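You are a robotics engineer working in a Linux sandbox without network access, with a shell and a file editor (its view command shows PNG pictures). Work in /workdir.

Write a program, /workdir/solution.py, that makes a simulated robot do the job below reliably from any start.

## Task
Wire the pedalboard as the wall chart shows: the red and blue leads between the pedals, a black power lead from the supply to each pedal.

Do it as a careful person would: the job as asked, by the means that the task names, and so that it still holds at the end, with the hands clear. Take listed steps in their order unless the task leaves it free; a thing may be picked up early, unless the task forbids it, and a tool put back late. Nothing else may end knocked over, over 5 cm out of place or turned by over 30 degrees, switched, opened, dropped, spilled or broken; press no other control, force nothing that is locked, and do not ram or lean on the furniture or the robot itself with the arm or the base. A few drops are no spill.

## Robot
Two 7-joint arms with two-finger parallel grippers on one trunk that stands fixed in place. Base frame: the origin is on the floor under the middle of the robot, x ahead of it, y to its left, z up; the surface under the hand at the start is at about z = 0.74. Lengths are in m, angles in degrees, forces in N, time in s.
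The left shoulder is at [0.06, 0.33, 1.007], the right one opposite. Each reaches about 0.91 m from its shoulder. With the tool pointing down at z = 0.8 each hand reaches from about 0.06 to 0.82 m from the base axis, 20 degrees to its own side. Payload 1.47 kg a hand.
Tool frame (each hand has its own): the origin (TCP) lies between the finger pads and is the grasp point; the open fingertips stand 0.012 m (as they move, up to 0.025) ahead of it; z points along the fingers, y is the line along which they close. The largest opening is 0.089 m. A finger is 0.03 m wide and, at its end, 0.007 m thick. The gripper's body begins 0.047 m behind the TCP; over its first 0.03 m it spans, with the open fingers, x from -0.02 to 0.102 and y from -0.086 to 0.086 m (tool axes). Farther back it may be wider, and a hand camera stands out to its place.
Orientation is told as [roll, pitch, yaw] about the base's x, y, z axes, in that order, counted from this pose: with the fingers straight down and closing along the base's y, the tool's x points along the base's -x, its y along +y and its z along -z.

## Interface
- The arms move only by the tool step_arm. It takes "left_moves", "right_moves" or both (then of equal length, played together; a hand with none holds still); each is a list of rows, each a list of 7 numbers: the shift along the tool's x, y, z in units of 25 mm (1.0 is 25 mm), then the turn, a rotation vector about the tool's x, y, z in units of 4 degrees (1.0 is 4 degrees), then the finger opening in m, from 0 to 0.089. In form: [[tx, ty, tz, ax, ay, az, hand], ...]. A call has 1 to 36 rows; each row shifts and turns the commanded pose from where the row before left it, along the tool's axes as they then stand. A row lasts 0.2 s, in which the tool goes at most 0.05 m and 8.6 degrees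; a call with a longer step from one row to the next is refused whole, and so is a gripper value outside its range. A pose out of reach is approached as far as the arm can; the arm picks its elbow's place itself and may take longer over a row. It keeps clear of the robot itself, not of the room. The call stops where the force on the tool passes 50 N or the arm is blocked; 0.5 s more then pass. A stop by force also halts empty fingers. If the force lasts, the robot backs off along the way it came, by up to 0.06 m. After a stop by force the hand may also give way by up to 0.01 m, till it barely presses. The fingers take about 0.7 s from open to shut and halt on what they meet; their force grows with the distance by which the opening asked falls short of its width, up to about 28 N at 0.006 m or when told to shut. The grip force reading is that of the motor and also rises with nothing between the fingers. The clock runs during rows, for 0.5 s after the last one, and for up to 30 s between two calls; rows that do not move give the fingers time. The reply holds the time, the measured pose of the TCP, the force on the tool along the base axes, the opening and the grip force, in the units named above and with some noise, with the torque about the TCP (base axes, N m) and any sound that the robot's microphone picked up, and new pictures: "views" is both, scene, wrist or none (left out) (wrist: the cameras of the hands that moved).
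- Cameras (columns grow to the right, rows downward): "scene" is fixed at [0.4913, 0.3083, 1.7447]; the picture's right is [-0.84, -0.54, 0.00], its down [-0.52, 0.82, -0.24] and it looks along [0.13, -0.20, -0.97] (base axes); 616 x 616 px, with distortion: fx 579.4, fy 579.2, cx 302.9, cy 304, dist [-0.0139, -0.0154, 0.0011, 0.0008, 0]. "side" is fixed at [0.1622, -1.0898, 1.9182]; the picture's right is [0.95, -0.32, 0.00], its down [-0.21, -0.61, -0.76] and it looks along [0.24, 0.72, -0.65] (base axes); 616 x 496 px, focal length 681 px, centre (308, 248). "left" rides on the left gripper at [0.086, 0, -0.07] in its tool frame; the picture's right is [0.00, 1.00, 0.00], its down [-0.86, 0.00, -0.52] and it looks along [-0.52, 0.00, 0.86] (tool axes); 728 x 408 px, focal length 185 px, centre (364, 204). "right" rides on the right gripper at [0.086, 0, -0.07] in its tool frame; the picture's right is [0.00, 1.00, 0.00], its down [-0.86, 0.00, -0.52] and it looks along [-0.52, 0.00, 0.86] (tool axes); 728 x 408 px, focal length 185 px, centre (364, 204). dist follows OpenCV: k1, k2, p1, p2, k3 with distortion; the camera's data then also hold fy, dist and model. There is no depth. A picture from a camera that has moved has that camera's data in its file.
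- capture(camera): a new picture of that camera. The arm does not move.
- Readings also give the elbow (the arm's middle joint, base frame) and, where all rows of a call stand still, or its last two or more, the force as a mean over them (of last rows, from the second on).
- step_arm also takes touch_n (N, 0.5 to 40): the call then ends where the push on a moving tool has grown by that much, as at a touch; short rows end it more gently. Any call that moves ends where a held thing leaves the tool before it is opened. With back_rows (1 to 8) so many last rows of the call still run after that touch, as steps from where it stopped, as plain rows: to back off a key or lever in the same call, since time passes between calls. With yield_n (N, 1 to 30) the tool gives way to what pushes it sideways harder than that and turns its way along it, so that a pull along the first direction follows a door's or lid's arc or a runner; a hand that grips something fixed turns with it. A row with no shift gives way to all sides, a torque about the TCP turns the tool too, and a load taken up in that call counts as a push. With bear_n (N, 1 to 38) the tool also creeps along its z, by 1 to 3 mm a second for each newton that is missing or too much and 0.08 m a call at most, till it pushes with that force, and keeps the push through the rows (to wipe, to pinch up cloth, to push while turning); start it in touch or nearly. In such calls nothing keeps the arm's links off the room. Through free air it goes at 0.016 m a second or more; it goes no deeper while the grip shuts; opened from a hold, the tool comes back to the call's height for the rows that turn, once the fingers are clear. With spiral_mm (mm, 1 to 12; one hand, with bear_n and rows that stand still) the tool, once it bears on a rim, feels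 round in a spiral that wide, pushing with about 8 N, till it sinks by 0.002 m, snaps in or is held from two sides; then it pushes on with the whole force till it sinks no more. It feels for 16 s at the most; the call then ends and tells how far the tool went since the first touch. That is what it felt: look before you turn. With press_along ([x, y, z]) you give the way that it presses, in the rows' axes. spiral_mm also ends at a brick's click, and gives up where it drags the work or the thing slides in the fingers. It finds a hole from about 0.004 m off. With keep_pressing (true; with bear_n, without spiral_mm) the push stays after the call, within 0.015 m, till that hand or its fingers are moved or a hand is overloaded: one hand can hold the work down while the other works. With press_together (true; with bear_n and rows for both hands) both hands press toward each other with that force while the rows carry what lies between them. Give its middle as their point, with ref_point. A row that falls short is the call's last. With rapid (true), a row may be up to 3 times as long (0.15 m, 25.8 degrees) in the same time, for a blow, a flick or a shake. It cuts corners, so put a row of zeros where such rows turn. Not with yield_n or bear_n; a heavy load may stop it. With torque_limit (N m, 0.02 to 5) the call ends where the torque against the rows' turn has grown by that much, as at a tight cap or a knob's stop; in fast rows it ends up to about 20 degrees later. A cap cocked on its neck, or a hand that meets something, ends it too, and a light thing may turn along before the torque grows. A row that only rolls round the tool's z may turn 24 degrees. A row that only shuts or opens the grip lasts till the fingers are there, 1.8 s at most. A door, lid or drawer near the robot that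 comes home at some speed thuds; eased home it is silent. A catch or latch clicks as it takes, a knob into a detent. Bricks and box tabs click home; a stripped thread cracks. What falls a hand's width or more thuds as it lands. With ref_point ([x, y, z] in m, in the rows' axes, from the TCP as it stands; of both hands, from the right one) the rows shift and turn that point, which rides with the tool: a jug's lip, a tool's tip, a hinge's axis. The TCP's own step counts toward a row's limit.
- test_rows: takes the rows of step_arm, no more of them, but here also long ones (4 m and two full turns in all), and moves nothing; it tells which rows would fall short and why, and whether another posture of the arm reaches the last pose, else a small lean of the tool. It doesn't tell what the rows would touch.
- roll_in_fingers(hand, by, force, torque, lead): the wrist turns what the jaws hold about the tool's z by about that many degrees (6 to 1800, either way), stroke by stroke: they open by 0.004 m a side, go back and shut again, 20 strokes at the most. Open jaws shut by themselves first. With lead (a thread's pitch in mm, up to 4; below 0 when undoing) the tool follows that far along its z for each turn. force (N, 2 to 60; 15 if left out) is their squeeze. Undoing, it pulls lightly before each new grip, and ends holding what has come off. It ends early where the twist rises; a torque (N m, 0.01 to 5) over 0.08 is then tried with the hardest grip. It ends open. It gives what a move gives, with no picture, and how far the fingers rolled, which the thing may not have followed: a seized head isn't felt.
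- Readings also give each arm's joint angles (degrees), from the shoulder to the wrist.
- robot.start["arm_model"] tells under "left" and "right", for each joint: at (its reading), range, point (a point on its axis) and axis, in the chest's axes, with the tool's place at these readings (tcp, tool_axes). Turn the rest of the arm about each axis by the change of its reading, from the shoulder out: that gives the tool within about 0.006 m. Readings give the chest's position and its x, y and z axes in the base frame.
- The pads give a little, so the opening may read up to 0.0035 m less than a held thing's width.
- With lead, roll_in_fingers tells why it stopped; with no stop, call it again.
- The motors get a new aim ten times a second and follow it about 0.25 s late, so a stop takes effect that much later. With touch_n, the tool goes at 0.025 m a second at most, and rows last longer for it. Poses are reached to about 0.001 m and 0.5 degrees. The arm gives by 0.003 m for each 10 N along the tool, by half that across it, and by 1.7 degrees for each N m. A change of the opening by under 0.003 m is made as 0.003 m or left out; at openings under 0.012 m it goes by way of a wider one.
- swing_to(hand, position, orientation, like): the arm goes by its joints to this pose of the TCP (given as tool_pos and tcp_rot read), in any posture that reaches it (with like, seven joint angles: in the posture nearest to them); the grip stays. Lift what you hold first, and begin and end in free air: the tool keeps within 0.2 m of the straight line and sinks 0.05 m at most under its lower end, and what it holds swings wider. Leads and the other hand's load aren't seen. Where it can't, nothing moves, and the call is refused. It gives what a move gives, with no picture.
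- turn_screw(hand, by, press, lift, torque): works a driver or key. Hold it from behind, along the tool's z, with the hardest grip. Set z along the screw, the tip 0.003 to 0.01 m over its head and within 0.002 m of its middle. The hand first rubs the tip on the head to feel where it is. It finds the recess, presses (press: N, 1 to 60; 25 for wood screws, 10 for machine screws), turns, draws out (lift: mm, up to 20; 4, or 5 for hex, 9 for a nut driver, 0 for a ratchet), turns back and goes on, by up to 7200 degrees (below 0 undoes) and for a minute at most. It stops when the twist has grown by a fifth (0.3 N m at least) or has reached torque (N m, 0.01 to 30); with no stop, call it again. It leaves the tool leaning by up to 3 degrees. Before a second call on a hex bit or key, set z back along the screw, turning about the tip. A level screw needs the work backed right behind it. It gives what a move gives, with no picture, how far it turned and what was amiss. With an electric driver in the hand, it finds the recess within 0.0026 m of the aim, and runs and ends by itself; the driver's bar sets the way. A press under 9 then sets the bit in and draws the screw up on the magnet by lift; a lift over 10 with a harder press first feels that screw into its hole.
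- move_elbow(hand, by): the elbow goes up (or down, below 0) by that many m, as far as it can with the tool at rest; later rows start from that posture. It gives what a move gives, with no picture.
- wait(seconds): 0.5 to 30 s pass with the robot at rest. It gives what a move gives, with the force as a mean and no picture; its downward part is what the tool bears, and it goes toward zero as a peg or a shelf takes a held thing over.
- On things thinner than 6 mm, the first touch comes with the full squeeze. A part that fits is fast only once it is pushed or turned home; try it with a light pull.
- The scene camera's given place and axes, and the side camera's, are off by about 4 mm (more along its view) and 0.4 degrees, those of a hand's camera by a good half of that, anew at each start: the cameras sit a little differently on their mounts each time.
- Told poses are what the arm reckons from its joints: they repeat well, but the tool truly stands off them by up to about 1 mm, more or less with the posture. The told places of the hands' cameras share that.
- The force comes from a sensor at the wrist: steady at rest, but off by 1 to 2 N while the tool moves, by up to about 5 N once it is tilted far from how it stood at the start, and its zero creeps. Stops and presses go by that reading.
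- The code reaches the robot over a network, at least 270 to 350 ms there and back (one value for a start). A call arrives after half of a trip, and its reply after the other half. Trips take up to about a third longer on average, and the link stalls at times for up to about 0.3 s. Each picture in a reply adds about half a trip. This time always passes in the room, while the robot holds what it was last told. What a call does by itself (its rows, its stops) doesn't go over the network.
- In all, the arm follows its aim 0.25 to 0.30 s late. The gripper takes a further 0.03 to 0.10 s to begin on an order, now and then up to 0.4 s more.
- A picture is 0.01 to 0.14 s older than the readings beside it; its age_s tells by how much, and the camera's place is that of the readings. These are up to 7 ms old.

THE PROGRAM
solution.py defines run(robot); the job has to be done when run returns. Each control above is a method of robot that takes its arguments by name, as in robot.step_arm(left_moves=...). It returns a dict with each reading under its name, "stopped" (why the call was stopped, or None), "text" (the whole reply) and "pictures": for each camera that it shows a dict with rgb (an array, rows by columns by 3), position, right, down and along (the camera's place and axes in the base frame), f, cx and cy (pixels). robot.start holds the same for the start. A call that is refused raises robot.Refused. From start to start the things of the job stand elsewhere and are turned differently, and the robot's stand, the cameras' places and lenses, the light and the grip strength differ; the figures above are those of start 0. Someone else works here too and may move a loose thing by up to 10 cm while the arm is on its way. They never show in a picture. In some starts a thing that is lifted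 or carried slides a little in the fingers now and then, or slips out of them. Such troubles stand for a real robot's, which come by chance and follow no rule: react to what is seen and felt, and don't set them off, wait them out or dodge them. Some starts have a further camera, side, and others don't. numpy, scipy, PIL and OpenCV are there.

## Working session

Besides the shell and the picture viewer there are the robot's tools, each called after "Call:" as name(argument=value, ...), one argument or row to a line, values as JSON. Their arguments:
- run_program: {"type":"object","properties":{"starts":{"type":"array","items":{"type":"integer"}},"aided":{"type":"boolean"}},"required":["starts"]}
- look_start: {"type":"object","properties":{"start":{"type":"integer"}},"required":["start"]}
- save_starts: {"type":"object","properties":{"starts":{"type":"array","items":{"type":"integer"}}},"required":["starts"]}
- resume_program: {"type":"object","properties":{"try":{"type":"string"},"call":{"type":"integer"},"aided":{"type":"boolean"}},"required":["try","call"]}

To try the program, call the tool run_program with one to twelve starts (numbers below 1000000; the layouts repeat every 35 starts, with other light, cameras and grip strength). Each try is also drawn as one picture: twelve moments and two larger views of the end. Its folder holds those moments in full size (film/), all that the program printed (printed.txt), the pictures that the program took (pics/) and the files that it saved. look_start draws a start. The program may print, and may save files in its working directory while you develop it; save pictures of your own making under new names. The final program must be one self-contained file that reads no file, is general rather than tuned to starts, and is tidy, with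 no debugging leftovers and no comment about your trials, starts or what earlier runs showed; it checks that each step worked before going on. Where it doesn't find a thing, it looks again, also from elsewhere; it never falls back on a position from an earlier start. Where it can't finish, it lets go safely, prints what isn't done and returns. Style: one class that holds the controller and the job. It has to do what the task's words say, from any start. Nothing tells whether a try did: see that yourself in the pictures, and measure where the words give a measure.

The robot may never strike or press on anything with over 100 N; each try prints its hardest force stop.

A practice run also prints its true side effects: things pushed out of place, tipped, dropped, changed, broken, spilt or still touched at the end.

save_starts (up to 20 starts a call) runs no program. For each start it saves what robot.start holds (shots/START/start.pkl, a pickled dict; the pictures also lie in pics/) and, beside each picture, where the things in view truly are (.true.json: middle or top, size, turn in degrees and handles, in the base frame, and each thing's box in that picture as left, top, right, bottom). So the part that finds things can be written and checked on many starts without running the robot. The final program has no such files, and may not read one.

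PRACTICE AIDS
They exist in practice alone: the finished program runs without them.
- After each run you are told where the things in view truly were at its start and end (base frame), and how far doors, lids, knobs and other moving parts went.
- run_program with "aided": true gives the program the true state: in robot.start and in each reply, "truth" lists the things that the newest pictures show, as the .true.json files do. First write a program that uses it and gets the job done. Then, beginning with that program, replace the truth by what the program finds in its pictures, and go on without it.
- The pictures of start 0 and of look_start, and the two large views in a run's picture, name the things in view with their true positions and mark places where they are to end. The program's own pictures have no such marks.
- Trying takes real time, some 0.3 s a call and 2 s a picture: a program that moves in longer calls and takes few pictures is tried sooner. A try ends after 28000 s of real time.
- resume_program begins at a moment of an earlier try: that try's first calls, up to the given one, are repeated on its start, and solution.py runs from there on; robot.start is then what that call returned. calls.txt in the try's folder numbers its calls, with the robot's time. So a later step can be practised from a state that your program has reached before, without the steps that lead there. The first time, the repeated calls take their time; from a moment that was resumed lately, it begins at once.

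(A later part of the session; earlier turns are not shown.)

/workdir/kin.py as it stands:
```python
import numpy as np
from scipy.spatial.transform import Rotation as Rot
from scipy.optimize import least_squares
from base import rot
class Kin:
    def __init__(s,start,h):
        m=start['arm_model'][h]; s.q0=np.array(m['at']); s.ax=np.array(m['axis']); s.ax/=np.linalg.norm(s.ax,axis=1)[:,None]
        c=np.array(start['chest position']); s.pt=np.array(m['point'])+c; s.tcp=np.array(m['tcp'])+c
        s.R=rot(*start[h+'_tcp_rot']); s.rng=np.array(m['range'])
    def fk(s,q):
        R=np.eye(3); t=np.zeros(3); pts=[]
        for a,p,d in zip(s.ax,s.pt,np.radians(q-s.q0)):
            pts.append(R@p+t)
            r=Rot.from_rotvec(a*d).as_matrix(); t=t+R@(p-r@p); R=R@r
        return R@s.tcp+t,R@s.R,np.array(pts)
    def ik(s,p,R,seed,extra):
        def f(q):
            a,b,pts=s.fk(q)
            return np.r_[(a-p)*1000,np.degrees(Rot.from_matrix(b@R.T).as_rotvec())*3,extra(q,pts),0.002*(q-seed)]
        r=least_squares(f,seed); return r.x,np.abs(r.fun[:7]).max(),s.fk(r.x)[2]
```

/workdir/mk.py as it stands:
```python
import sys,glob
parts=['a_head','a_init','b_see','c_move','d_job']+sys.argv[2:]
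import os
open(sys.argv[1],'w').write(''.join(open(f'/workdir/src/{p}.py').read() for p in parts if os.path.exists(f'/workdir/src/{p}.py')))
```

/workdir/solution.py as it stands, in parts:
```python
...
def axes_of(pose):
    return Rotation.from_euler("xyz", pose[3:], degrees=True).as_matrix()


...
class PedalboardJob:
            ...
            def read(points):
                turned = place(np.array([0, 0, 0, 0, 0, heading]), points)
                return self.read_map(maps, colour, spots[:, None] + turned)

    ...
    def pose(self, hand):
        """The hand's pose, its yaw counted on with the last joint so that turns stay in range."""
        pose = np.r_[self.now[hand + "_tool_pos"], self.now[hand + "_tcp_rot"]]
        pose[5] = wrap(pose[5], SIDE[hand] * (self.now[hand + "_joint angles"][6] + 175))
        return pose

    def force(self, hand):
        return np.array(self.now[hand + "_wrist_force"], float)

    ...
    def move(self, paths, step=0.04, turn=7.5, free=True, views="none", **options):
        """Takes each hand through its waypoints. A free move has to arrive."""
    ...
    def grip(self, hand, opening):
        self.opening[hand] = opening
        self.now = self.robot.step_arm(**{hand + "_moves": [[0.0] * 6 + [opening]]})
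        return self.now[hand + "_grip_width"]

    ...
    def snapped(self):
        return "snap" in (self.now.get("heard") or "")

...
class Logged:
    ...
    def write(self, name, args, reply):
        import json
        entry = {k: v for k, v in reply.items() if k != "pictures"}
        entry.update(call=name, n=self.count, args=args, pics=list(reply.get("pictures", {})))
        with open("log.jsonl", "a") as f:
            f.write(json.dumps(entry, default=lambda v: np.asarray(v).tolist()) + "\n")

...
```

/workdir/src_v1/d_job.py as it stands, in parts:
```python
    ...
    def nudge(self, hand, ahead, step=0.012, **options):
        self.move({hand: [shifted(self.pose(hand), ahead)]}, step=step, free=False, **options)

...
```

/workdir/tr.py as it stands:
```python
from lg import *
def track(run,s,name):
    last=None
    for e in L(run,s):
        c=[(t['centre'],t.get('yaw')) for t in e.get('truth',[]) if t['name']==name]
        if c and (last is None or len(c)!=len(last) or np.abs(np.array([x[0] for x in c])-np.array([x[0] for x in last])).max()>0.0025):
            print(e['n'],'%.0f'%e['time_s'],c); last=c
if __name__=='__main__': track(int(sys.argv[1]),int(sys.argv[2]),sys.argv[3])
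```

```bash
cd /workdir && sed -i 's/n\[:170\]/n[:200]/' lg.py && python lg.py 13 70 1 62
```

```text
1 3 step_ 6 LR [460, 200, 1021] [0, 0, 45] F [0, 0, 0] J7 -116 e 332 c 314  
2 6 swing 0  [580, 310, 980] [0, 0, -180] F [0, 0, 0] J7 -15 e 224 c 235  
3 9 swing 0  [580, 310, 980] [0, 0, -180] F [0, 0, 0] J7 -15 e 226 c 236  
4 11 step_ 7 LR [605, 220, 910] [0, 20, -180] F [0, 0, 0] J7 -12 e 196 c 197  
5 17 step_ 23 LR [570, 217, 925] [0, 15, 40] F [0, 0, 0] J7 -146 e 252 c 251  
       socket tuner OUT
6 23 step_ 23 LR [580, 310, 980] [0, 0, 180] F [0, 0, 0] J7 -14 e 236 c 246  
7 26 step_ 7 LR [554, 252, 953] [0, 5, -180] F [0, 0, 0] J7 -4 e 248 c 247  
8 28 step_ 4 LR [470, 168, 952] [0, 5, -180] F [0, 0, 0] J7 1 e 215 c 207  
       chosen [559.3 184.0 747.0 0.0 0.0 258.0] [590.8 382.0 747.0 0.0 0.0 78.0]
       plan [559.3 184.0 747.0 0.0 0.0 258.0] left 180 True
9 32 step_ 6 LR [560, 188, 840] [0, 0, 168] F [0, 0, 0] J7 -18 e 187 c 185  
10 36 step_ 13 L [560, 188, 840] [0, 0, 78] F [0, 0, 0] J7 -99 e 227 c 220  
       fits [560.8 185.5 747.0 0.0 0.0 258.0] [561.2 185.0 748.1 0.0 -3.3 260.4]
11 37 step_ 1 L [563, 193, 818] [0, 3, 80] F [0, 0, 0] J7 -103 e 227 c 222  
12 42 step_ 17 L [562, 191, 768] [0, 3, 80] F [0, 0, 0] J7 -107 e 211 c 208  
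       landed [562.1 190.6 767.3 -0.0 3.3 80.4] [0.3 0.4 0.8 -0.2 -0.1 -0.0]
13 43 step_ 1 L [563, 191, 768] [0, 3, 80] F [0, 0, 0] J7 -107 e 211 c 208  
       grasp [561.2 185.0 748.1 0.0 -3.3 260.4] 0.0141
14 50 step_ 31 L [593, 228, 850] [0, 0, -177] F [0, 0, 0] J7 -7 e 194 c 197  
       refit [723.9 90.4 740.0 0.0 0.0 3.0] [-0.9 1.1 0.0 0.0 0.0 -0.4] (46, 0.5897435897435898)
15 52 step_ 5 L [600, 230, 802] [0, 0, -177] F [0, 0, 0] J7 -10 e 185 c 190  
       feel -6.1 [0. 0. 0.] [-0.04, 0.01, 0.0] [ 0.4 -0.1] None
16 55 step_ 12 L [619, 230, 802] [0, 0, -177] F [3, 0, -2] J7 -11 e 183 c 188 9 (left hand): the force on the tool changed by as much as w 
       feel 12.4 [ 2.6 -0.6 -1.4] [0.0, 0.01, -0.02] [-0.3 -0.3] None : the force on the tool changed by as much
       feel 12.4 [ 2.6 -0.6 -1.4] [0.0, 0.01, -0.02] [-0.3 -0.3] None : the force on the tool changed by as much
17 57 step_ 4 L [624, 231, 802] [0, 0, -177] F [0, -1, -1] J7 -11 e 183 c 188 4 (left hand): the force on the tool changed by as much as w 
       feel 17.9 [-0.  -0.8 -0.3] [-0.05, 0.05, -0.04] [-0.  -0.4] None : the force on the tool changed by as much
18 58 step_ 2 L [625, 230, 802] [0, 0, -177] F [-9, -1, 3] J7 -10 e 183 c 188  
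       feel 18.8 [-9.3 -0.5  3.4] [-0.04, 0.06, -0.01] [-0.6 -0.3] None
19 59 step_ 2 L [626, 230, 802] [0, 0, -177] F [-15, 0, 4] J7 -10 e 184 c 188  
       feel 19.8 [-14.7   0.4   4.8] [-0.02, 0.09, 0.02] [-0.3 -0.1] None
20 61 step_ 3 L [626, 231, 802] [0, 0, -177] F [2, -1, -6] J7 -10 e 184 c 188  
21 63 step_ 1 L [626, 230, 802] [0, 0, -177] F [0, 0, 0] J7 -10 e 184 c 189  
22 64 step_ 1 L [625, 230, 802] [0, 0, -177] F [0, 0, 0] J7 -10 e 184 c 189  
       regrip
       feel 19.0 [-0.1 -0.1  0.2] [0.0, 0.0, 0.0] [-0.3 -0.4] None
23 66 step_ 2 L [626, 230, 802] [0, -1, -177] F [-11, 0, 2] J7 -10 e 184 c 188  
       feel 19.2 [-11.3   0.4   2. ] [0.0, 0.13, 0.03] [-0.5 -0.1] None
24 67 step_ 2 L [626, 230, 802] [0, -1, -177] F [-14, 0, 2] J7 -10 e 183 c 188  
       feel 19.6 [-14.3   0.    2.2] [-0.01, 0.2, 0.02] [-0.7  0.1] None
25 68 step_ 2 L [626, 230, 802] [0, -1, -177] F [-3, 0, -4] J7 -10 e 184 c 188  
26 70 step_ 1 L [626, 230, 802] [0, -1, -177] F [0, 0, 0] J7 -10 e 184 c 188  
27 71 step_ 1 L [626, 230, 802] [0, -1, -177] F [0, 0, 0] J7 -10 e 184 c 188  
       regrip
       feel 19.5 [-0.2 -0.4  0.2] [0.03, 0.01, 0.01] [-0.6 -0.1] None
28 73 step_ 2 L [626, 230, 802] [0, -1, -177] F [-9, 0, 0] J7 -10 e 185 c 189  
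       feel 19.5 [-9.5  0.1  0.2] [0.0, 0.19, 0.02] [-0.6 -0. ] None
29 74 step_ 2 L [626, 230, 802] [0, -1, -177] F [-14, -1, 2] J7 -10 e 185 c 189  
       feel 19.7 [-14.3  -0.2   2.3] [-0.01, 0.19, 0.01] [-0.6  0.1] None
30 75 step_ 1 L [631, 230, 803] [0, -1, -177] F [-9, 0, -2] J7 -10 e 186 c 190  
31 76 step_ 11 L [631, 231, 803] [0, -1, -177] F [-1, 0, 0] J7 -10 e 186 c 190 3 (left hand): the force on the tool changed by as much as w 
32 78 step_ 1 L [631, 231, 803] [0, -1, -177] F [0, 0, 0] J7 -10 e 186 c 190  
33 79 step_ 4 L [631, 231, 870] [0, -1, -177] F [0, 0, 0] J7 -7 e 198 c 202  
       socket compressor IN
34 82 step_ 4 LR [581, 309, 981] [0, 0, -180] F [0, 0, 0] J7 -9 e 258 c 264  
35 84 swing 0  [580, 310, 980] [0, 0, 180] F [0, 0, 0] J7 -15 e 227 c 237  
36 86 step_ 7 LR [555, 252, 953] [0, 5, -180] F [0, 0, 0] J7 -8 e 222 c 225  
37 89 step_ 4 LR [470, 168, 954] [0, 5, 180] F [0, 0, 0] J7 -1 e 197 c 191  
       chosen
       SETBACK no loose red plug is in sight and in reach
       socket compressor IN
38 93 step_ 6 LR [580, 310, 980] [0, 0, -180] F [0, 0, 0] J7 -14 e 235 c 244  
39 95 step_ 6 LR [529, 208, 953] [0, 5, -180] F [0, 0, 0] J7 1 e 241 c 235  
40 97 step_ 3 LR [474, 126, 953] [0, 5, -180] F [0, 0, 0] J7 7 e 211 c 199  
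       chosen [469.3 148.0 747.0 0.0 0.0 228.0]
       plan [469.3 148.0 747.0 0.0 0.0 228.0] left 180 True
41 100 step_ 6 LR [472, 151, 840] [0, 0, 138] F [0, 0, 0] J7 -35 e 223 c 212  
42 104 step_ 12 L [472, 151, 840] [0, 0, 48] F [0, 0, 0] J7 -117 e 257 c 242  
       fits [470.8 148.0 747.0 0.0 0.0 228.0] [472.2 147.5 750.1 0.0 5.2 228.8]
43 105 step_ 1 L [470, 146, 820] [0, -5, 48] F [0, 0, 0] J7 -112 e 238 c 223  
44 110 step_ 17 L [474, 150, 771] [0, -5, 49] F [0, 0, 0] J7 -118 e 206 c 196  
       landed [474.0 149.5 769.9 -0.0 -5.2 48.8] [0.0 -0.0 1.2 0.1 -0.1 0.1]
45 111 step_ 1 L [474, 150, 771] [0, -5, 49] F [0, 0, 0] J7 -118 e 206 c 196  
       grasp [472.2 147.5 750.1 0.0 5.2 228.8] 0.0141
46 117 step_ 24 L [596, 176, 851] [0, 0, -176] F [0, 0, 0] J7 -7 e 145 c 147  
       refit [723.9 90.5 740.0 0.0 0.0 2.9] [-1.7 2.1 0.0 0.0 0.0 -1.2] (64, 0.7272727272727273)
47 119 step_ 5 L [603, 178, 802] [0, 0, -177] F [0, 0, 0] J7 -10 e 140 c 143  
       feel -6.4 [0. 0. 0.] [0.0, -0.02, 0.01] [ 0.  -0.3] None
48 121 step_ 12 L [611, 178, 803] [0, 0, -177] F [0, 0, 0] J7 -10 e 141 c 144 5 (left hand): the force on the tool changed by as much as w 
       feel 1.0 [-0.  -0.1  0.1] [0.01, 0.0, 0.01] [0.3 0.2] None : the force on the tool changed by as much
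49 126 step_ 3 L [627, 178, 803] [0, 0, -177] F [-1, -1, 0] J7 -9 e 144 c 146 3 (left hand): it sank and bears again, or is held from two  
       feel 17.2 [-0.9 -0.4  0.1] [-0.02, -0.02, -0.01] [-0.4  1. ] None : it sank and bears again, or is held from
       feel 17.2 [-0.9 -0.4  0.1] [-0.02, -0.02, -0.01] [-0.4  1. ] None : it sank and bears again, or is held from
50 127 step_ 2 L [628, 178, 804] [0, 0, -177] F [-12, 0, 5] J7 -9 e 145 c 147  
       feel 17.8 [-11.7   1.    4.9] [-0.01, -0.02, 0.05] [-0.5  1.2] None
51 128 step_ 2 L [628, 178, 804] [0, 0, -177] F [1, 0, -2] J7 -9 e 145 c 147  
52 130 step_ 1 L [628, 178, 805] [0, 0, -177] F [0, 0, 0] J7 -9 e 145 c 147  
53 131 step_ 1 L [628, 178, 804] [0, 0, -177] F [0, 0, 0] J7 -9 e 145 c 147  
       regrip
       feel 17.8 [0.1 0.4 0.1] [-0.01, 0.0, 0.02] [-0.5  2.1] None
54 132 step_ 2 L [628, 178, 805] [0, -1, -177] F [-12, 1, 5] J7 -9 e 146 c 148  
       feel 18.6 [-11.4   1.8   5.1] [-0.03, 0.03, 0.08] [-0.7  2.5] None
55 133 step_ 2 L [629, 178, 805] [0, -1, -177] F [-16, 0, 5] J7 -9 e 146 c 148  
       feel 19.4 [-15.6   1.3   5.2] [0.03, 0.12, 0.06] [-0.4  2.7] None
56 135 step_ 3 L [629, 179, 805] [0, -1, -177] F [1, -1, -6] J7 -9 e 145 c 148  
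57 137 step_ 1 L [629, 179, 805] [0, -1, -177] F [0, 0, 0] J7 -9 e 147 c 149  
58 138 step_ 1 L [629, 179, 805] [0, -1, -177] F [0, 0, 0] J7 -9 e 147 c 149  
       regrip
       feel 19.1 [0.2 0.1 0.3] [0.02, 0.0, 0.01] [-0.2  2.5] None
59 139 step_ 2 L [629, 179, 805] [0, -1, -177] F [-8, -1, -1] J7 -9 e 147 c 149  
       feel 19.2 [-8.  -0.3 -0.9] [-0.02, 0.21, 0.0] [-0.1  2.7] None
60 141 step_ 2 L [632, 179, 805] [0, -1, -177] F [-9, -1, 0] J7 -9 e 148 c 150  
       feel 22.7 [-9.   0.2  0.6] [-0.04, 0.2, 0.01] [-0.1  2.4] None
61 142 step_ 2 L [635, 179, 805] [0, -1, -177] F [-9, -1, -1] J7 -9 e 148 c 151  
       feel 25.4 [-9.   0.2 -0.8] [-0.02, 0.25, 0.02] [-0.3  2.5] None
62 143 step_ 2 L [638, 179, 805] [0, -1, -177] F [-9, -1, 0] J7 -9 e 150 c 152  SNAP
       feel 28.6 [-8.9 -0.   0.2] [-0.03, 0.21, 0.01] [-0.4  2.4] snap
```

View /workdir/runs/013_start13/film.png

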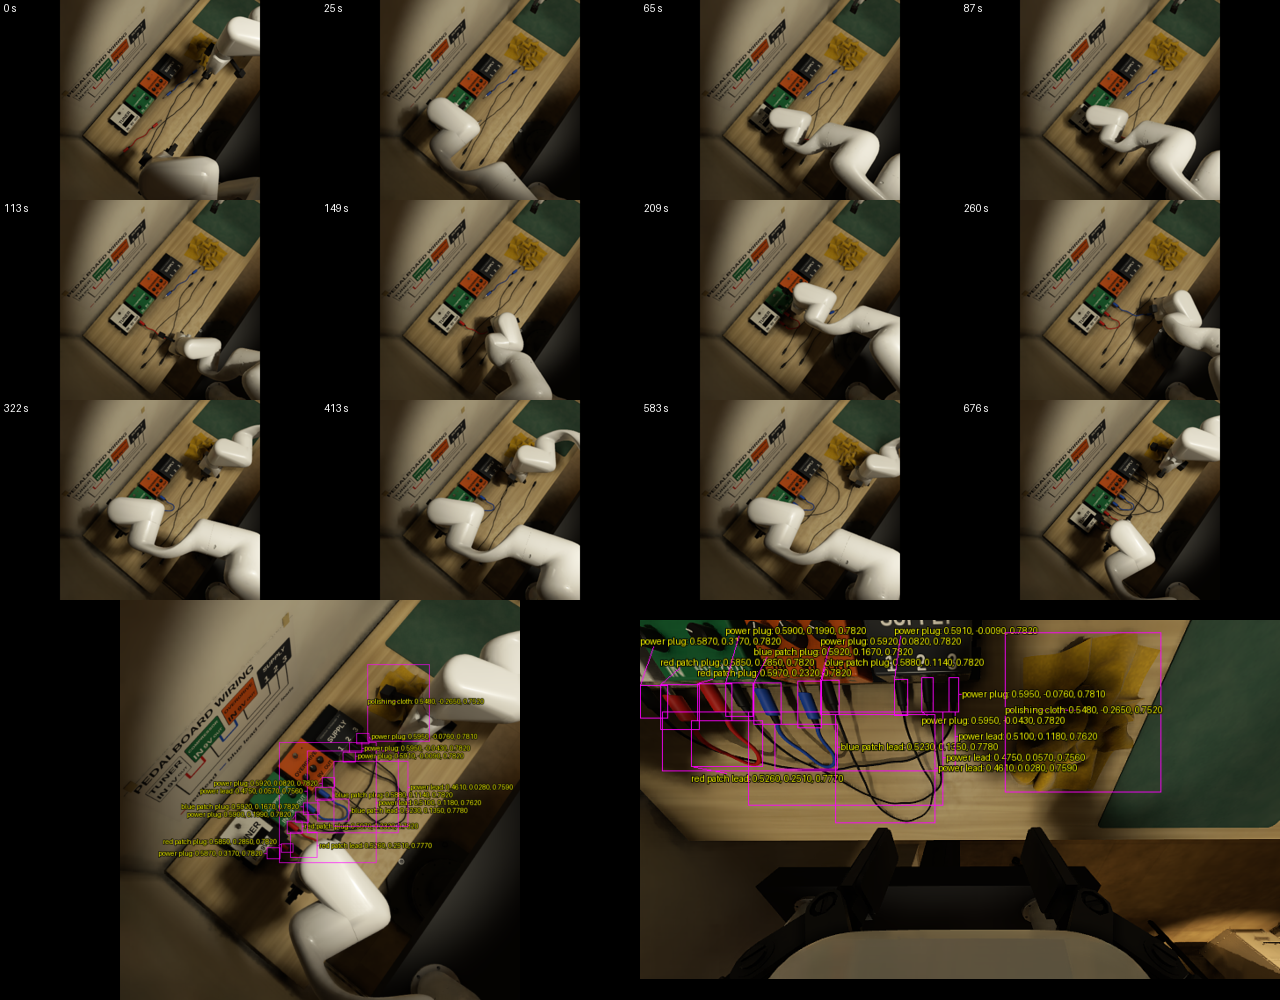

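```bash
cd /workdir && grep -E "socket|feel|regrip|SETBACK|grasp|plan" runs/013_start13/notes.txt | sed -E 's/t=[0-9]+ //; s/None//; s/: the force on the tool changed by as much/TOUCH/; s/: it sank and bears again, or is held from/SANK/' | uniq | cut -c1-110 | awk 'NR<=150'
```

```text
5 socket tuner OUT
9 plan [515.9 253.0 747.0 0.0 0.0 258.0] left 180 True
14 grasp [516.8 252.3 748.7 0.0 -4.4 258.1] 0.0140
16 feel -5.9 [0. 0. 0.] [0.06, -0.06, 0.01] [-0.3 -0. ]  
17 feel -1.3 [-0.4  0.5 -0.1] [0.02, -0.04, 0.01] [ 0.2 -0.7]  TOUCH
18 feel 8.5 [-0.7  0.3 -0.4] [0.02, -0.05, 0.0] [-1.5  3.9]  SANK
19 feel 8.7 [-0.3  0.4 -0.4] [0.02, -0.05, 0.01] [-1.5  3.6]  TOUCH
20 feel 9.4 [-10.7   0.1   4.4] [0.04, -0.02, 0.0] [-1.6  3.9]  
21 feel 11.0 [-12.4   0.1   3.8] [-0.04, 0.04, -0.02] [-1.3  3.2]  
24 regrip
24 feel 11.1 [0.3 0.7 0.3] [-0.01, -0.02, 0.02] [-1.4  2.6]  
25 feel 17.0 [ 1.   0.9 -1.8] [0.02, 0.08, 0.01] [-1.2  3.1]  TOUCH
26 feel 17.5 [-10.8   0.2   2.5] [0.02, 0.08, -0.01] [-1.4  4.9]  
27 feel 18.7 [-14.2  -0.3   3.4] [-0.01, 0.15, -0.02] [-1.4  4.5]  
30 regrip
30 feel 18.4 [-0.1  0.7  0.3] [0.01, -0.04, 0.01] [-1.4  4.5]  
31 feel 18.7 [-9.7  0.1  2. ] [0.01, 0.11, -0.01] [-1.5  5.1]  
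32 feel 19.0 [-14.5  -0.4   3.5] [0.02, 0.17, -0.02] [-1.4  5.3]  
36 socket compressor IN
40 plan [379.4 259.0 747.0 0.0 0.0 192.0] left 0 False
45 grasp [383.1 260.2 750.3 0.0 11.5 191.7] 0.0140
50 socket compressor IN
54 plan [417.8 202.0 747.0 0.0 0.0 234.0] left 180 True
59 grasp [420.3 201.8 749.8 0.0 5.4 237.4] 0.0137
61 feel -6.0 [0. 0. 0.] [0.01, 0.0, 0.0] [-0.6  0.3]  
62 feel -1.6 [-0.2  0.  -0.2] [0.01, -0.03, 0.0] [-0.1  0.2]  TOUCH
63 feel 9.5 [-1.5 -0.8  0.1] [-0.02, -0.04, -0.03] [-0.3  2.4]  SANK
64 feel 11.5 [ 4.7 -1.3 -3.1] [-0.01, -0.01, -0.01] [-0.5  2.1]  TOUCH
65 feel 13.4 [-4.3  0.7  3.2] [0.0, -0.1, 0.04] [-0.5  2. ]  
66 feel 14.0 [-8.5  0.4  3.6] [0.02, -0.08, 0.05] [-0.6  2.4]  
67 feel 15.0 [-11.5   1.2   2.9] [0.01, 0.02, 0.07] [-0.6  2. ]  
68 feel 16.4 [-14.2   1.2   3.1] [0.0, 0.07, 0.09] [-0.5  1.9]  
71 regrip
71 feel 18.0 [-0.1  0.1  0.1] [0.02, -0.02, 0.03] [-0.6  1.7]  
72 feel 25.0 [-9.3  0.2 -0.1] [0.03, 0.2, 0.04] [-0.5  1.4]  
73 feel 28.0 [-9.6 -0.4 -0.5] [0.0, 0.19, 0.02] [-0.4  1.3] snap 
76 socket compressor OUT
80 plan [565.8 71.5 747.0 0.0 0.0 78.0] left 180 True
85 grasp [564.4 68.1 747.0 -8.0 0.0 80.2] 0.0140
87 feel -5.3 [0. 0. 0.] [0.0, 0.02, 0.01] [0.5 0.6]  
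88 feel 6.1 [-0.3 -1.   0.1] [-0.01, -0.03, -0.03] [-0.4  0.2]  TOUCH
89 feel 13.2 [ 2.3 -2.4 -1. ] [-0.05, 0.01, -0.11] [-0.3  0.1]  TOUCH
90 feel 15.8 [-3.1 -1.3  1.4] [0.0, 0.03, -0.04] [-0.8 -0. ]  
91 feel 17.3 [-5.2 -1.1  1. ] [-0.01, 0.05, -0.03] [-0.7  0.3]  
92 feel 18.5 [-10.1  -0.8   3.1] [0.01, 0.06, -0.01] [-1.1  0.4]  
93 feel 19.8 [-15.1   0.    4.8] [0.03, 0.09, 0.01] [-1.2  0.3]  
96 regrip
96 feel 19.6 [-0.1 -0.2  0.2] [0.02, 0.0, 0.0] [-1.   0.1]  
97 feel 19.7 [-6.   0.  -2.3] [0.01, 0.24, 0.01] [-1.1  0.3]  
98 feel 19.9 [-14.2   1.2   2.5] [0.01, 0.22, 0.05] [-1.2  0.4]  
101 regrip
101 feel 19.8 [-0.3 -0.1  0.4] [0.02, 0.0, 0.0] [-1.1  0.4]  
102 feel 19.8 [-6.9  0.4  0.4] [-0.03, 0.13, 0.01] [-1.1  0.4]  
103 feel 20.1 [-14.5   0.8   1.7] [-0.01, 0.27, 0.04] [-1.1  0.7]  
107 socket overdrive IN
111 plan [405.4 89.5 747.0 0.0 0.0 216.0] left 180 True
116 grasp [408.4 93.6 750.3 0.0 12.6 223.3] 0.0140
118 feel -5.5 [0. 0. 0.] [-0.01, 0.01, 0.0] [-0.   0.7]  
119 feel 0.5 [-1.5 -0.5 -1. ] [-0.03, 0.13, -0.02] [-0.9  0.1]  TOUCH
120 feel 16.6 [-1.1 -0.9 -0.6] [-0.02, 0.12, -0.04] [-1.3  0.6]  SANK
121 feel 17.6 [-11.    0.5   4.4] [0.01, 0.21, 0.05] [-1.6  1. ]  
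122 feel 18.8 [-15.1   1.5   4.3] [0.0, 0.26, 0.05] [-1.9  1. ]  
125 regrip
125 feel 18.5 [ 0.2 -0.   0.1] [-0.01, 0.04, 0.0] [-1.6  1.2]  
126 feel 18.8 [-11.2   1.    2.9] [0.05, 0.13, 0.06] [-1.9  1.2]  
127 feel 20.2 [-15.3   1.1   3.5] [0.02, 0.21, 0.07] [-1.8  1.6]  
130 regrip
130 feel 19.8 [ 0.1 -0.2  0.1] [0.02, 0.05, 0.01] [-1.6  1.7]  
131 feel 19.9 [-12.3   0.6   2.3] [0.02, 0.21, 0.04] [-1.7  1.8]  
135 socket supply 3
138 plan [470.1 -117.5 746.0 0.0 0.0 270.0] right 180 True
143 grasp [469.1 -119.3 746.0 0.0 0.0 272.6] 0.0120
145 feel -6.3 [0. 0. 0.] [-0.07, -0.08, 0.0] [ 0.  -1.1]  
146 feel 0.5 [-0.2  0.2  0. ] [-0.11, -0.13, 0.0] [ 0.5 -0.3]  ): the force on the tool changed by as muc
147 feel 5.6 [-0.9  0.2  0.6] [-0.08, -0.01, 0.0] [0.4 0.4]  ): it sank and bears again, or is held fro
148 feel 6.0 [-10.   -2.6   4.9] [-0.1, 0.05, -0.06] [0.6 0.5]  
149 feel 10.4 [-7.6 -1.   1.1] [-0.04, -0.01, -0.04] [0.6 0.5] snap 
152 socket tuner 9V
155 plan [474.8 355.0 746.0 0.0 0.0 84.0] left 180 True
160 grasp [474.9 355.2 746.0 0.0 0.0 84.7] 0.0116
162 feel -6.5 [0. 0. 0.] [-0.03, 0.03, 0.01] [-0.3  0.6]  
163 feel -0.3 [-0.4 -0.6 -0.1] [-0.05, 0.08, -0.02] [-1.   0.3]  TOUCH
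164 feel 4.4 [-1.2 -0.9  0.5] [0.02, 0.04, 0.0] [-0.8  0.3]  SANK
165 feel 5.6 [-10.9  -1.3   4.5] [0.0, 0.15, -0.02] [-0.8  0.3]  
166 feel 9.6 [-7.   0.1  1. ] [-0.02, 0.15, 0.0] [-0.8  0.2] snap 
169 socket supply 2
172 plan [505.0 -54.5 746.0 0.0 0.0 270.0] right 180 True
177 grasp [505.0 -53.0 746.0 0.0 0.0 272.1] 0.0116
179 feel -6.1 [0. 0. 0.] [-0.1, -0.17, 0.0] [-0.5 -0.7]  
180 feel -2.1 [-0.4 -0.4 -0.4] [-0.07, -0.21, 0.0] [-0.2 -1.6]  ): the force on the tool changed by as muc
181 feel 5.0 [-1.5 -0.6 -0.1] [-0.07, -0.13, 0.0] [-0.8 -0.6]  ): it sank and bears again, or is held fro
182 feel 5.4 [-10.8  -3.2   4.8] [-0.12, -0.07, -0.06] [-0.7 -0.4]  
183 feel 9.6 [-6.9 -0.3  0.6] [-0.05, -0.05, 0.01] [-0.8 -0.3] snap 
186 socket compressor 9V
189 plan [453.5 353.5 746.0 0.0 0.0 102.0] left 180 True
194 grasp [453.7 353.5 746.0 0.0 0.0 100.9] 0.0116
196 feel -6.3 [0. 0. 0.] [0.04, 0.03, 0.0] [0.1 0.5]  
197 feel 3.3 [ 1.2 -0.2 -0.3] [0.0, 0.0, 0.0] [-0.4  0.2]  TOUCH
198 feel 5.1 [-6.7  0.3  0.9] [0.05, 0.15, 0.01] [-0.1  0.7]  
199 feel 10.2 [-7.6  0.7  1. ] [0.01, 0.13, 0.01] [-0.4  0.6] snap 
202 socket supply 1
206 plan [399.2 -134.0 746.0 0.0 0.0 276.0] right 180 True
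211 grasp [399.8 -140.7 746.0 0.0 0.0 275.7] 0.0120
213 feel -6.8 [0. 0. 0.] [0.03, -0.12, 0.0] [0.1 1.3]  
214 feel 6.1 [-2.4 -1.2 -0.1] [-0.04, -0.12, -0.02] [-0.7  0.1]  
215 feel 8.9 [-5.7 -1.9  0.9] [-0.08, -0.04, -0.03] [-0.7  0. ]  
216 feel 10.4 [-8.  -1.9  1.4] [-0.15, -0.02, -0.04] [-0.8  0.2]  
217 feel 10.6 [-10.5  -1.9   0.6] [-0.1, 0.02, -0.07] [-0.8  0.2]  
220 regrip
220 feel 10.5 [-0.3  0.4  0.7] [-0.02, -0.15, 0.01] [-1.   0.2]  
221 feel 10.6 [-8.2 -0.1  0.5] [0.0, -0.15, -0.06] [-1.   0.3]  
222 feel 11.9 [-10.7  -1.   -0.5] [-0.03, -0.14, 0.0] [-1.1  0.2]  
225 regrip
225 feel 12.2 [-4.3  0.2  1.3] [-0.01, -0.05, 0.01] [-1.3  1.8]  
226 feel 12.2 [-9.2 -0.9  1.4] [0.03, -0.07, -0.06] [-1.3  1.9]  
232 SETBACK the plug did not go into supply 1
232 socket supply 1
235 plan [399.4 -134.0 746.0 0.0 0.0 282.0] right 180 True
240 grasp [400.2 -138.3 746.0 0.0 0.0 281.6] 0.0120
242 feel -5.3 [0. 0. 0.] [-0.05, -0.13, -0.01] [-0.1  0.8]  
243 feel 2.6 [-1.5 -1.2  1. ] [-0.05, -0.18, -0.03] [-0.2  0.2]  ): the force on the tool changed by as muc
244 feel 4.9 [-1.6  0.5 -0.8] [-0.07, -0.07, 0.01] [-0.4  0.5]  ): it sank and bears again, or is held fro
245 feel 7.4 [-7.3 -2.2  2.1] [-0.09, -0.01, -0.04] [-0.3  0.6]  
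246 feel 8.4 [-10.5  -2.5   2.7] [-0.09, 0.03, -0.05] [-0.5  0.6]  
247 feel 10.7 [-10.7  -1.4   0.8] [-0.05, 0.01, -0.08] [-0.4  0.7]  
248 feel 13.2 [-12.7  -1.7   1.3] [-0.17, -0.12, -0.13] [-0.9  0.5]  
251 regrip
251 feel 13.1 [-0.3 -0.1  0.1] [-0.1, -0.13, -0.01] [-1.1  0.5]  
252 feel 13.2 [-7.8 -0.2 -0.4] [-0.08, -0.03, -0.05] [-1.   0.6]  
255 regrip
255 feel 13.4 [-2.5  1.8 -0.4] [0.02, -0.09, 0.03] [-1.   1.8]  
256 feel 13.5 [-13.7  -4.2   4.3] [0.0, -0.27, -0.19] [-0.9  1.9]  
260 socket overdrive 9V
264 plan [375.8 365.5 746.0 0.0 0.0 96.0] left 180 True
269 grasp [376.4 363.5 746.0 0.0 0.0 95.7] 0.0116
271 feel -5.5 [0. 0. 0.] [-0.01, 0.05, 0.01] [0.4 1. ]  
272 feel 0.6 [-1.2 -1.4  0. ] [0.02, 0.1, -0.03] [-0.9  0.1]  TOUCH
273 feel 4.0 [-1.1 -1.7 -0.1] [-0.01, 0.08, -0.03] [-0.8  0.2]  SANK
274 feel 4.5 [-11.5   1.5   5.1] [0.05, 0.2, 0.04] [-0.7  0.4]  
275 feel 8.6 [-8.1 -0.   2.3] [0.02, 0.15, 0.01] [-0.9  0.5] snap 
```

```bash
cd /workdir && cat > src/exp1.py <<'E'

def run(robot):
    j = PedalboardJob(robot)
    hand = "left"
    j.opening[hand] = 0.0
    p0 = j.pose(hand)
    A = axes_of(np.r_[0, 0, 0, 0, 0, p0[5] - 180])
    idle = j.force(hand) * 0
    def show(tag):
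        p = j.pose(hand)
        F = (j.force(hand) - idle) @ A
        print(tag, "aim", (1e3 * (j.aim[hand] - p0)[:3] @ A).round(1), "at", (1e3 * (p - p0)[:3] @ A).round(1), (p - p0)[3:].round(1), "F", F.round(1), j.now[hand + "_ft_torque"], j.now.get("heard") or "")
        return F
    def go(d, **o):
        goal = j.aim[hand] + np.r_[A @ d, 0, 0, 0]
        j.move({hand: [goal]}, step=0.003, free=False, **o)
        j.aim[hand] = goal
    F = show("0")
    for k in range(20):
        go(np.array([0.001, F[1] / 4000, F[2] / 3000 + (0.0003 if k < 8 else 0)]))
        F = show(str(k))
        if j.snapped():
            break
E
python mk.py solution.py exp1
```

```text
(no output)
```

Call:
resume_program(
  try="runs/013_start70",
  call=17,
)

```text
start 70: the program ran to its end; ended at 74 s after 16 calls; force stops 0; side effects: red lead b is still touched; picture: runs/014_start70/film.png
truly, at the start (base frame, m): red patch lead middle [0.576, 0.281, 0.744]; red patch plug middle [0.593, 0.387, 0.747], turned -11.0 degrees; red patch plug middle [0.56, 0.174, 0.747], turned -14.0 degrees; blue patch lead middle [0.627, -0.052, 0.744]; blue patch plug middle [0.627, 0.056, 0.747], turned -2.0 degrees; blue patch plug middle [0.626, -0.16, 0.747], turned -6.0 degrees; power lead middle [0.536, 0.075, 0.742]; power plug middle [0.524, 0.33, 0.746], turned 2.0 degrees; power plug middle [0.546, -0.181, 0.746], turned -178.0 degrees; power lead middle [0.448, 0.054, 0.742]; power plug middle [0.46, 0.309, 0.746], turned -3.0 degrees; power plug middle [0.434, -0.202, 0.746], turned 177.0 degrees; power lead middle [0.397, 0.131, 0.742]; power plug middle [0.392, 0.387, 0.746], turned 1.0 degrees; power plug middle [0.399, -0.124, 0.746],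 turned -179.0 degrees; polishing cloth middle [0.597, -0.315, 0.752], its own corners [[0.548, -0.215, 0.742], [0.492, -0.39, 0.741], [0.696, -0.408, 0.741], [0.689, -0.222, 0.741]], 44% lying open
truly, at the end (base frame, m): red patch lead middle [0.55, 0.206, 0.766]; red patch plug middle [0.466, 0.143, 0.748], turned 20.0 degrees; red patch plug middle [0.652, 0.232, 0.782], turned -86.0 degrees; blue patch lead middle [0.627, -0.052, 0.744]; blue patch plug middle [0.627, 0.056, 0.747], turned -2.0 degrees; blue patch plug middle [0.626, -0.16, 0.747], turned -6.0 degrees; power lead middle [0.536, 0.075, 0.742]; power plug middle [0.524, 0.33, 0.746], turned 3.0 degrees; power plug middle [0.546, -0.181, 0.746], turned -178.0 degrees; power lead middle [0.442, 0.054, 0.742]; power plug middle [0.461, 0.309, 0.746], turned -4.0 degrees; power plug middle [0.435, -0.202, 0.746], turned 176.0 degrees; power lead middle [0.397, 0.131, 0.742]; power plug middle [0.392, 0.387, 0.746], turned 1.0 degrees; power plug middle [0.399, -0.124, 0.746], turned -179.0 degrees; pedalboard middle [0.727, 0.088, 0.778], turned -87.0 degrees
0 aim [0. 0. 0.] at [0. 0. 0.] [0. 0. 0.] F [ 0.1 -0.6 -0.6] [-0.05, 0.05, -0.04] 
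0 aim [ 1.  -0.2  0.1] at [0. 0. 0.] [ 0.   0.  -0.1] F [-2.2 -1.   0.6] [-0.05, 0.0, -0.03] 
1 aim [ 2.  -0.4  0.6] at [ 0.1 -0.1  0.2] [-0.1 -0.2 -0. ] F [-2.8 -0.5 -0.3] [-0.02, 0.08, -0.02] 
2 aim [ 3.  -0.5  0.8] at [ 0.1 -0.4 -0.1] [0.  0.1 0.4] F [-5.6 -0.3  0.2] [-0.03, 0.13, -0.02] 
3 aim [ 4.  -0.6  1.2] at [ 0.2 -0.4  0.1] [ 0.  -0.1  0.4] F [-6.9 -0.6  0. ] [-0.03, 0.17, -0.02] 
4 aim [ 5.  -0.7  1.5] at [ 0.4 -0.3  0.3] [ 0.  -0.2  0.4] F [-9.8 -0.2  1. ] [-0.03, 0.16, 0.0] 
5 aim [ 6.  -0.8  2.1] at [ 0.6 -0.3  0.3] [ 0.  -0.2  0.5] F [-10.6  -0.1   1.3] [-0.03, 0.17, 0.0] 
6 aim [ 7.  -0.8  2.8] at [ 1.5 -0.4  0.3] [-0.1 -0.4  0.5] F [-12.9   0.3   0.9] [-0.03, 0.2, 0.02] 
7 aim [ 8.  -0.8  3.4] at [ 1.7 -0.4  0.3] [-0.1 -0.5  0.5] F [-13.6   0.3   1.1] [-0.04, 0.21, 0.02] 
8 aim [ 9.  -0.7  3.8] at [ 1.9 -0.3  0.4] [ 0.  -0.7  0.4] F [-14.1  -0.2   0.2] [-0.03, 0.24, -0.01] 
9 aim [10.  -0.7  3.9] at [ 2.  -0.6  0.5] [-0.1 -0.7  0.5] F [-15.4   0.3   0.7] [-0.01, 0.25, 0.03] 
10 aim [11.  -0.6  4.1] at [ 5.8 -0.4  0.4] [ 0.  -0.5  0.5] F [-8.9 -0.2 -2.3] [-0.03, 0.27, -0.01] 
11 aim [12.  -0.7  3.3] at [ 7.6 -0.5  0.3] [ 0.  -0.4  0.5] F [-9.2 -0.1 -0.9] [-0.01, 0.2, 0.0] 
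12 aim [13.  -0.7  3. ] at [ 7.9 -0.4  0.3] [ 0.  -0.4  0.5] F [-9.2 -0.2 -0.9] [-0.02, 0.21, -0.01] 
13 aim [14.  -0.7  2.7] at [ 8.4 -0.2  0.3] [ 0.  -0.4  0.5] F [-9.3 -0.2 -0.8] [-0.02, 0.21, 0.0] 
14 aim [15.  -0.8  2.5] at [10.5 -0.5  0.3] [ 0.  -0.4  0.5] F [-8.8 -0.1 -0.7] [0.0, 0.21, 0.0] 
15 aim [16.  -0.8  2.2] at [11.1 -0.4  0.2] [ 0.  -0.2  0.5] F [-9.1  0.   0.6] [-0.02, 0.15, 0.0] snap
```

```bash
cd /workdir && for s in 70 8 13 24; do echo == $s; grep -E "socket|slide|push|refit" runs/012_start$s/notes.txt | sed -E 's/t=[0-9]+ //' | awk '/socket/{s=$0;next} /refit/{r=$3" "$4" "$8;next} /slide/{printf "\n%s | %s |", s, r} /slide|push/{if(s~/IN|OUT/) printf " %.1f/%.1f", $3*1000,$4}' | cut -c1-170; echo; done; ls runs; tail -n 30 runs/011*/printed.txt | cut -c1-160
```

```text
== 70

5 socket compressor IN | [722.6 90.7 3.3] | 17.6/1.1 28.2/13.6 28.7/17.1 28.6/18.0
29 socket compressor IN | [722.3 90.4 3.5] | 12.2/0.3 28.1/11.8 29.0/15.8 30.7/16.6
48 socket compressor IN | [722.7 90.8 3.4] | 16.2/5.6 25.6/16.6 27.9/16.5 32.7/10.9
68 socket tuner OUT | [724.7 89.9 3.0] | 9.7/0.7 27.3/11.7 30.1/15.2 31.0/13.4
102 socket tuner OUT | [726.2 90.6 2.1] | 13.5/-3.2 26.9/9.0 31.9/9.3
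119 socket overdrive IN | [727.0 92.7 2.0] | 17.0/3.1 29.6/9.2 31.2/9.2
144 socket compressor OUT | [727.0 92.0 2.2] | 8.4/-0.1 25.2/14.0 30.3/12.7 31.8/11.5

== 8

5 socket compressor IN | [599.1 136.3 0.8] | 17.0/3.5 25.2/2.0 26.5/17.1 28.5/2.3

== 13

5 socket compressor IN | [659.8 142.5 0.6] | 15.4/6.2 28.9/9.5 30.7/9.6 33.8/9.8
21 socket tuner OUT | [660.0 142.5 0.2] | 5.3/0.3 25.9/10.9 30.0/13.1 31.9/14.2
39 socket tuner OUT | [677.3 140.4 -3.7] | 6.1/0.2 27.6/10.8 31.2/9.7 31.4/13.3
66 socket overdrive IN | [690.0 140.3 -6.4] | 16.3/5.4 29.5/8.9 31.8/9.6 32.4/9.4
83 socket overdrive IN | [689.3 140.3 -6.5] | 15.7/4.8 29.8/8.5 31.5/9.6 33.0/9.5

== 24

5 socket compressor IN | [757.2 176.1 4.9] | 16.7/3.1 30.4/9.4 30.5/8.9 32.3/11.1
20 socket tuner OUT | [757.5 176.7 4.8] | 5.4/0.1 26.1/14.3 26.6/21.7 28.6/22.6
41 socket tuner OUT | [760.0 176.3 4.3] | 11.0/0.6 24.4/19.5 30.0/11.9 32.2/12.8
65 socket overdrive IN | [715.8 197.7 11.4] | 12.1/-3.2 24.7/14.0 29.5/12.9
81 socket compressor OUT | [716.5 197.0 11.4] | 9.1/-0.1 24.5/11.2 30.6/15.4 31.7/13.1

003_start1
004_start1
005_start1
006_start1
007_start1
007_start36
008_start35
008_start37
008_start38
008_start42
008_start45
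008_start52
008_start53
008_start57
008_start61
008_start64
008_start66
008_start67
009_start32
009_start6
009_start7
010_start32
011_start13
011_start17
011_start20
011_start24
011_start29
011_start32
011_start6
011_start8
012_start13
012_start24
012_start70
012_start8
013_start13
013_start70
014_start70
==> runs/011_start13/printed.txt <==
True [430.     0.56] [(19.5, 0.3259), (-162.0, 0.3031), (-168.7, 0.29)]

==> runs/011_start17/printed.txt <==
True [462.     0.58] [(0.2, 0.282), (-159.9, 0.3181), (-172.0, 0.2969)]

==> runs/011_start20/printed.txt <==
True [449.     0.58] [(25.1, 0.3171), (-155.6, 0.3128), (-163.6, 0.2961)]

==> runs/011_start24/printed.txt <==
True [478.     0.59] [(-0.5, 0.2793), (-158.8, 0.3139), (-166.1, 0.293)]

==> runs/011_start29/printed.txt <==
True [436.     0.57] [(1.8, 0.279), (-161.9, 0.3058), (-172.3, 0.2847)]

==> runs/011_start32/printed.txt <==
True [424.     0.58] [(-1.0, 0.2671), (-158.2, 0.3291), (-175.4, 0.3141)]

==> runs/011_start6/printed.txt <==
True [401.     0.53] [(0.0, 0.2751), (-160.9, 0.3199), (-172.9, 0.2951)]

==> runs/011_start8/printed.txt <==
Traceback (most recent call last):
  File "solution.py", line 436, in run
    V+=j.look({"left":[j.before_board(0.085,min(0.16,0.31-j.board[1]),0.185,15,25)],"right":[j.before_board(0.085,-0.24,0.185,15,-5)]}); note()
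       ~~~~~~^^^^^^^^^^^^^^^^^^^^^^^^^^^^^^^^^^^^^^^^^^^^^^^^^^^^^^^^^^^^^^^^^^^^^^^^^^^^^^^^^^^^^^^^^^^^^^^^^^^^^^^^^^^^^^^^^^^^^^^^^^
  File "solution.py", line 417, in look
    self.move(paths, views="wrist")
    ~~~~~~~~~^^^^^^^^^^^^^^^^^^^^^^
  File "solution.py", line 405, in move
    raise RuntimeError(f"the {hand} hand did not arrive ({self.now['stopped']})")
RuntimeError: the left hand did not arrive (stopped in row 8 (left hand): the arm was blocked (forearm on something outside); the commanded pose is now the meas
```

```bash
cd /workdir && python - <<'E'
s=open('src/exp1.py').read()
a=s.index('    F = show("0")')
s=s[:a].replace('def go(d, **o):','def go(d, step=0.003, **o):').replace('step=0.003, free','step=step, free')+'''    F = show("0")
    go(np.array([0.0, F[1] / 4000, F[2] / 3000]))
    go(np.array([0.017, 0, 0.0025]), step=0.05)
    show("jab")
    for k in range(3):
        if j.snapped():
            break
        go(np.array([0.002, 0, 0]))
        show("more")
    j.grip(hand, 0.021)
    j.aim[hand] = j.pose(hand)
    j.move({hand: [j.aim[hand] + [-0.003, 0, 0.08, 0, 0, 0], j.aim[hand] + [-0.07, -0.1, 0.15, 0, 0, 0]]}, views="both")
'''
open('src/exp2.py','w').write(s)
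E
python mk.py solution.py exp2; python tr.py 13 13 pedalboard
```

```text
2 7 [([0.662, 0.139, 0.778], -90.0)]
222 540 [([0.665, 0.139, 0.779], -89.0)]
```

Call:
resume_program(
  try="runs/013_start13",
  call=25,
)

```text
start 13: the program ran to its end; ended at 83 s after 4 calls; force stops 0; side effects: none; picture: runs/015_start13/film.png
truly, at the start (base frame, m): red patch lead middle [0.537, 0.347, 0.744]; red patch plug middle [0.559, 0.452, 0.747], turned -14.0 degrees; red patch plug middle [0.514, 0.241, 0.747], turned -20.0 degrees; blue patch lead middle [0.546, -0.028, 0.744]; blue patch plug middle [0.567, 0.078, 0.747], turned -13.0 degrees; blue patch plug middle [0.526, -0.134, 0.747], turned -16.0 degrees; power lead middle [0.476, 0.137, 0.742]; power plug middle [0.475, 0.39, 0.746], turned 5.0 degrees; power plug middle [0.468, -0.116, 0.746], turned 179.0 degrees; power lead middle [0.484, 0.202, 0.743]; power plug middle [0.439, 0.454, 0.746], turned 7.0 degrees; power plug middle [0.5, -0.049, 0.746], turned 167.0 degrees; power lead middle [0.387, 0.12, 0.742]; power plug middle [0.375, 0.376, 0.746], turned 3.0 degrees; power plug middle [0.397, -0.135, 0.746], turned -177.0 degrees; polishing cloth middle [0.548, -0.265, 0.752], its own corners [[0.498, -0.165, 0.742], [0.442, -0.339, 0.741], [0.646, -0.358, 0.741], [0.639, -0.172, 0.741]], 44% lying open
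truly, at the end (base frame, m): red patch lead middle [0.487, 0.279, 0.768]; red patch plug middle [0.383, 0.259, 0.749], turned -15.0 degrees; red patch plug middle [0.594, 0.286, 0.782], turned -35.0 degrees; blue patch lead middle [0.546, -0.028, 0.744]; blue patch plug middle [0.567, 0.078, 0.747], turned -13.0 degrees; blue patch plug middle [0.526, -0.134, 0.747], turned -16.0 degrees; power lead middle [0.476, 0.137, 0.742]; power plug middle [0.477, 0.39, 0.746], turned 5.0 degrees; power plug middle [0.469, -0.116, 0.746], turned 180.0 degrees; power lead middle [0.454, 0.197, 0.743]; power plug middle [0.436, 0.448, 0.746], turned -8.0 degrees; power plug middle [0.5, -0.048, 0.746], turned 173.0 degrees; power lead middle [0.389, 0.121, 0.742]; power plug middle [0.376, 0.375, 0.746], turned -178.0 degrees; power plug middle [0.399, -0.135, 0.746], turned -178.0 degrees; pedalboard middle [0.662, 0.139, 0.778], turned -90.0 degrees
0 aim [0. 0. 0.] at [0. 0. 0.] [0. 0. 0.] F [ 0.6  0.4 -2.1] [0.02, 0.08, 0.01] 
jab aim [17.   0.1  1.8] at [11.8  0.3  1.4] [-0.1 -0.5  0. ] F [-9.3 -0.  -1.1] [0.04, 0.25, 0.0] snap
```

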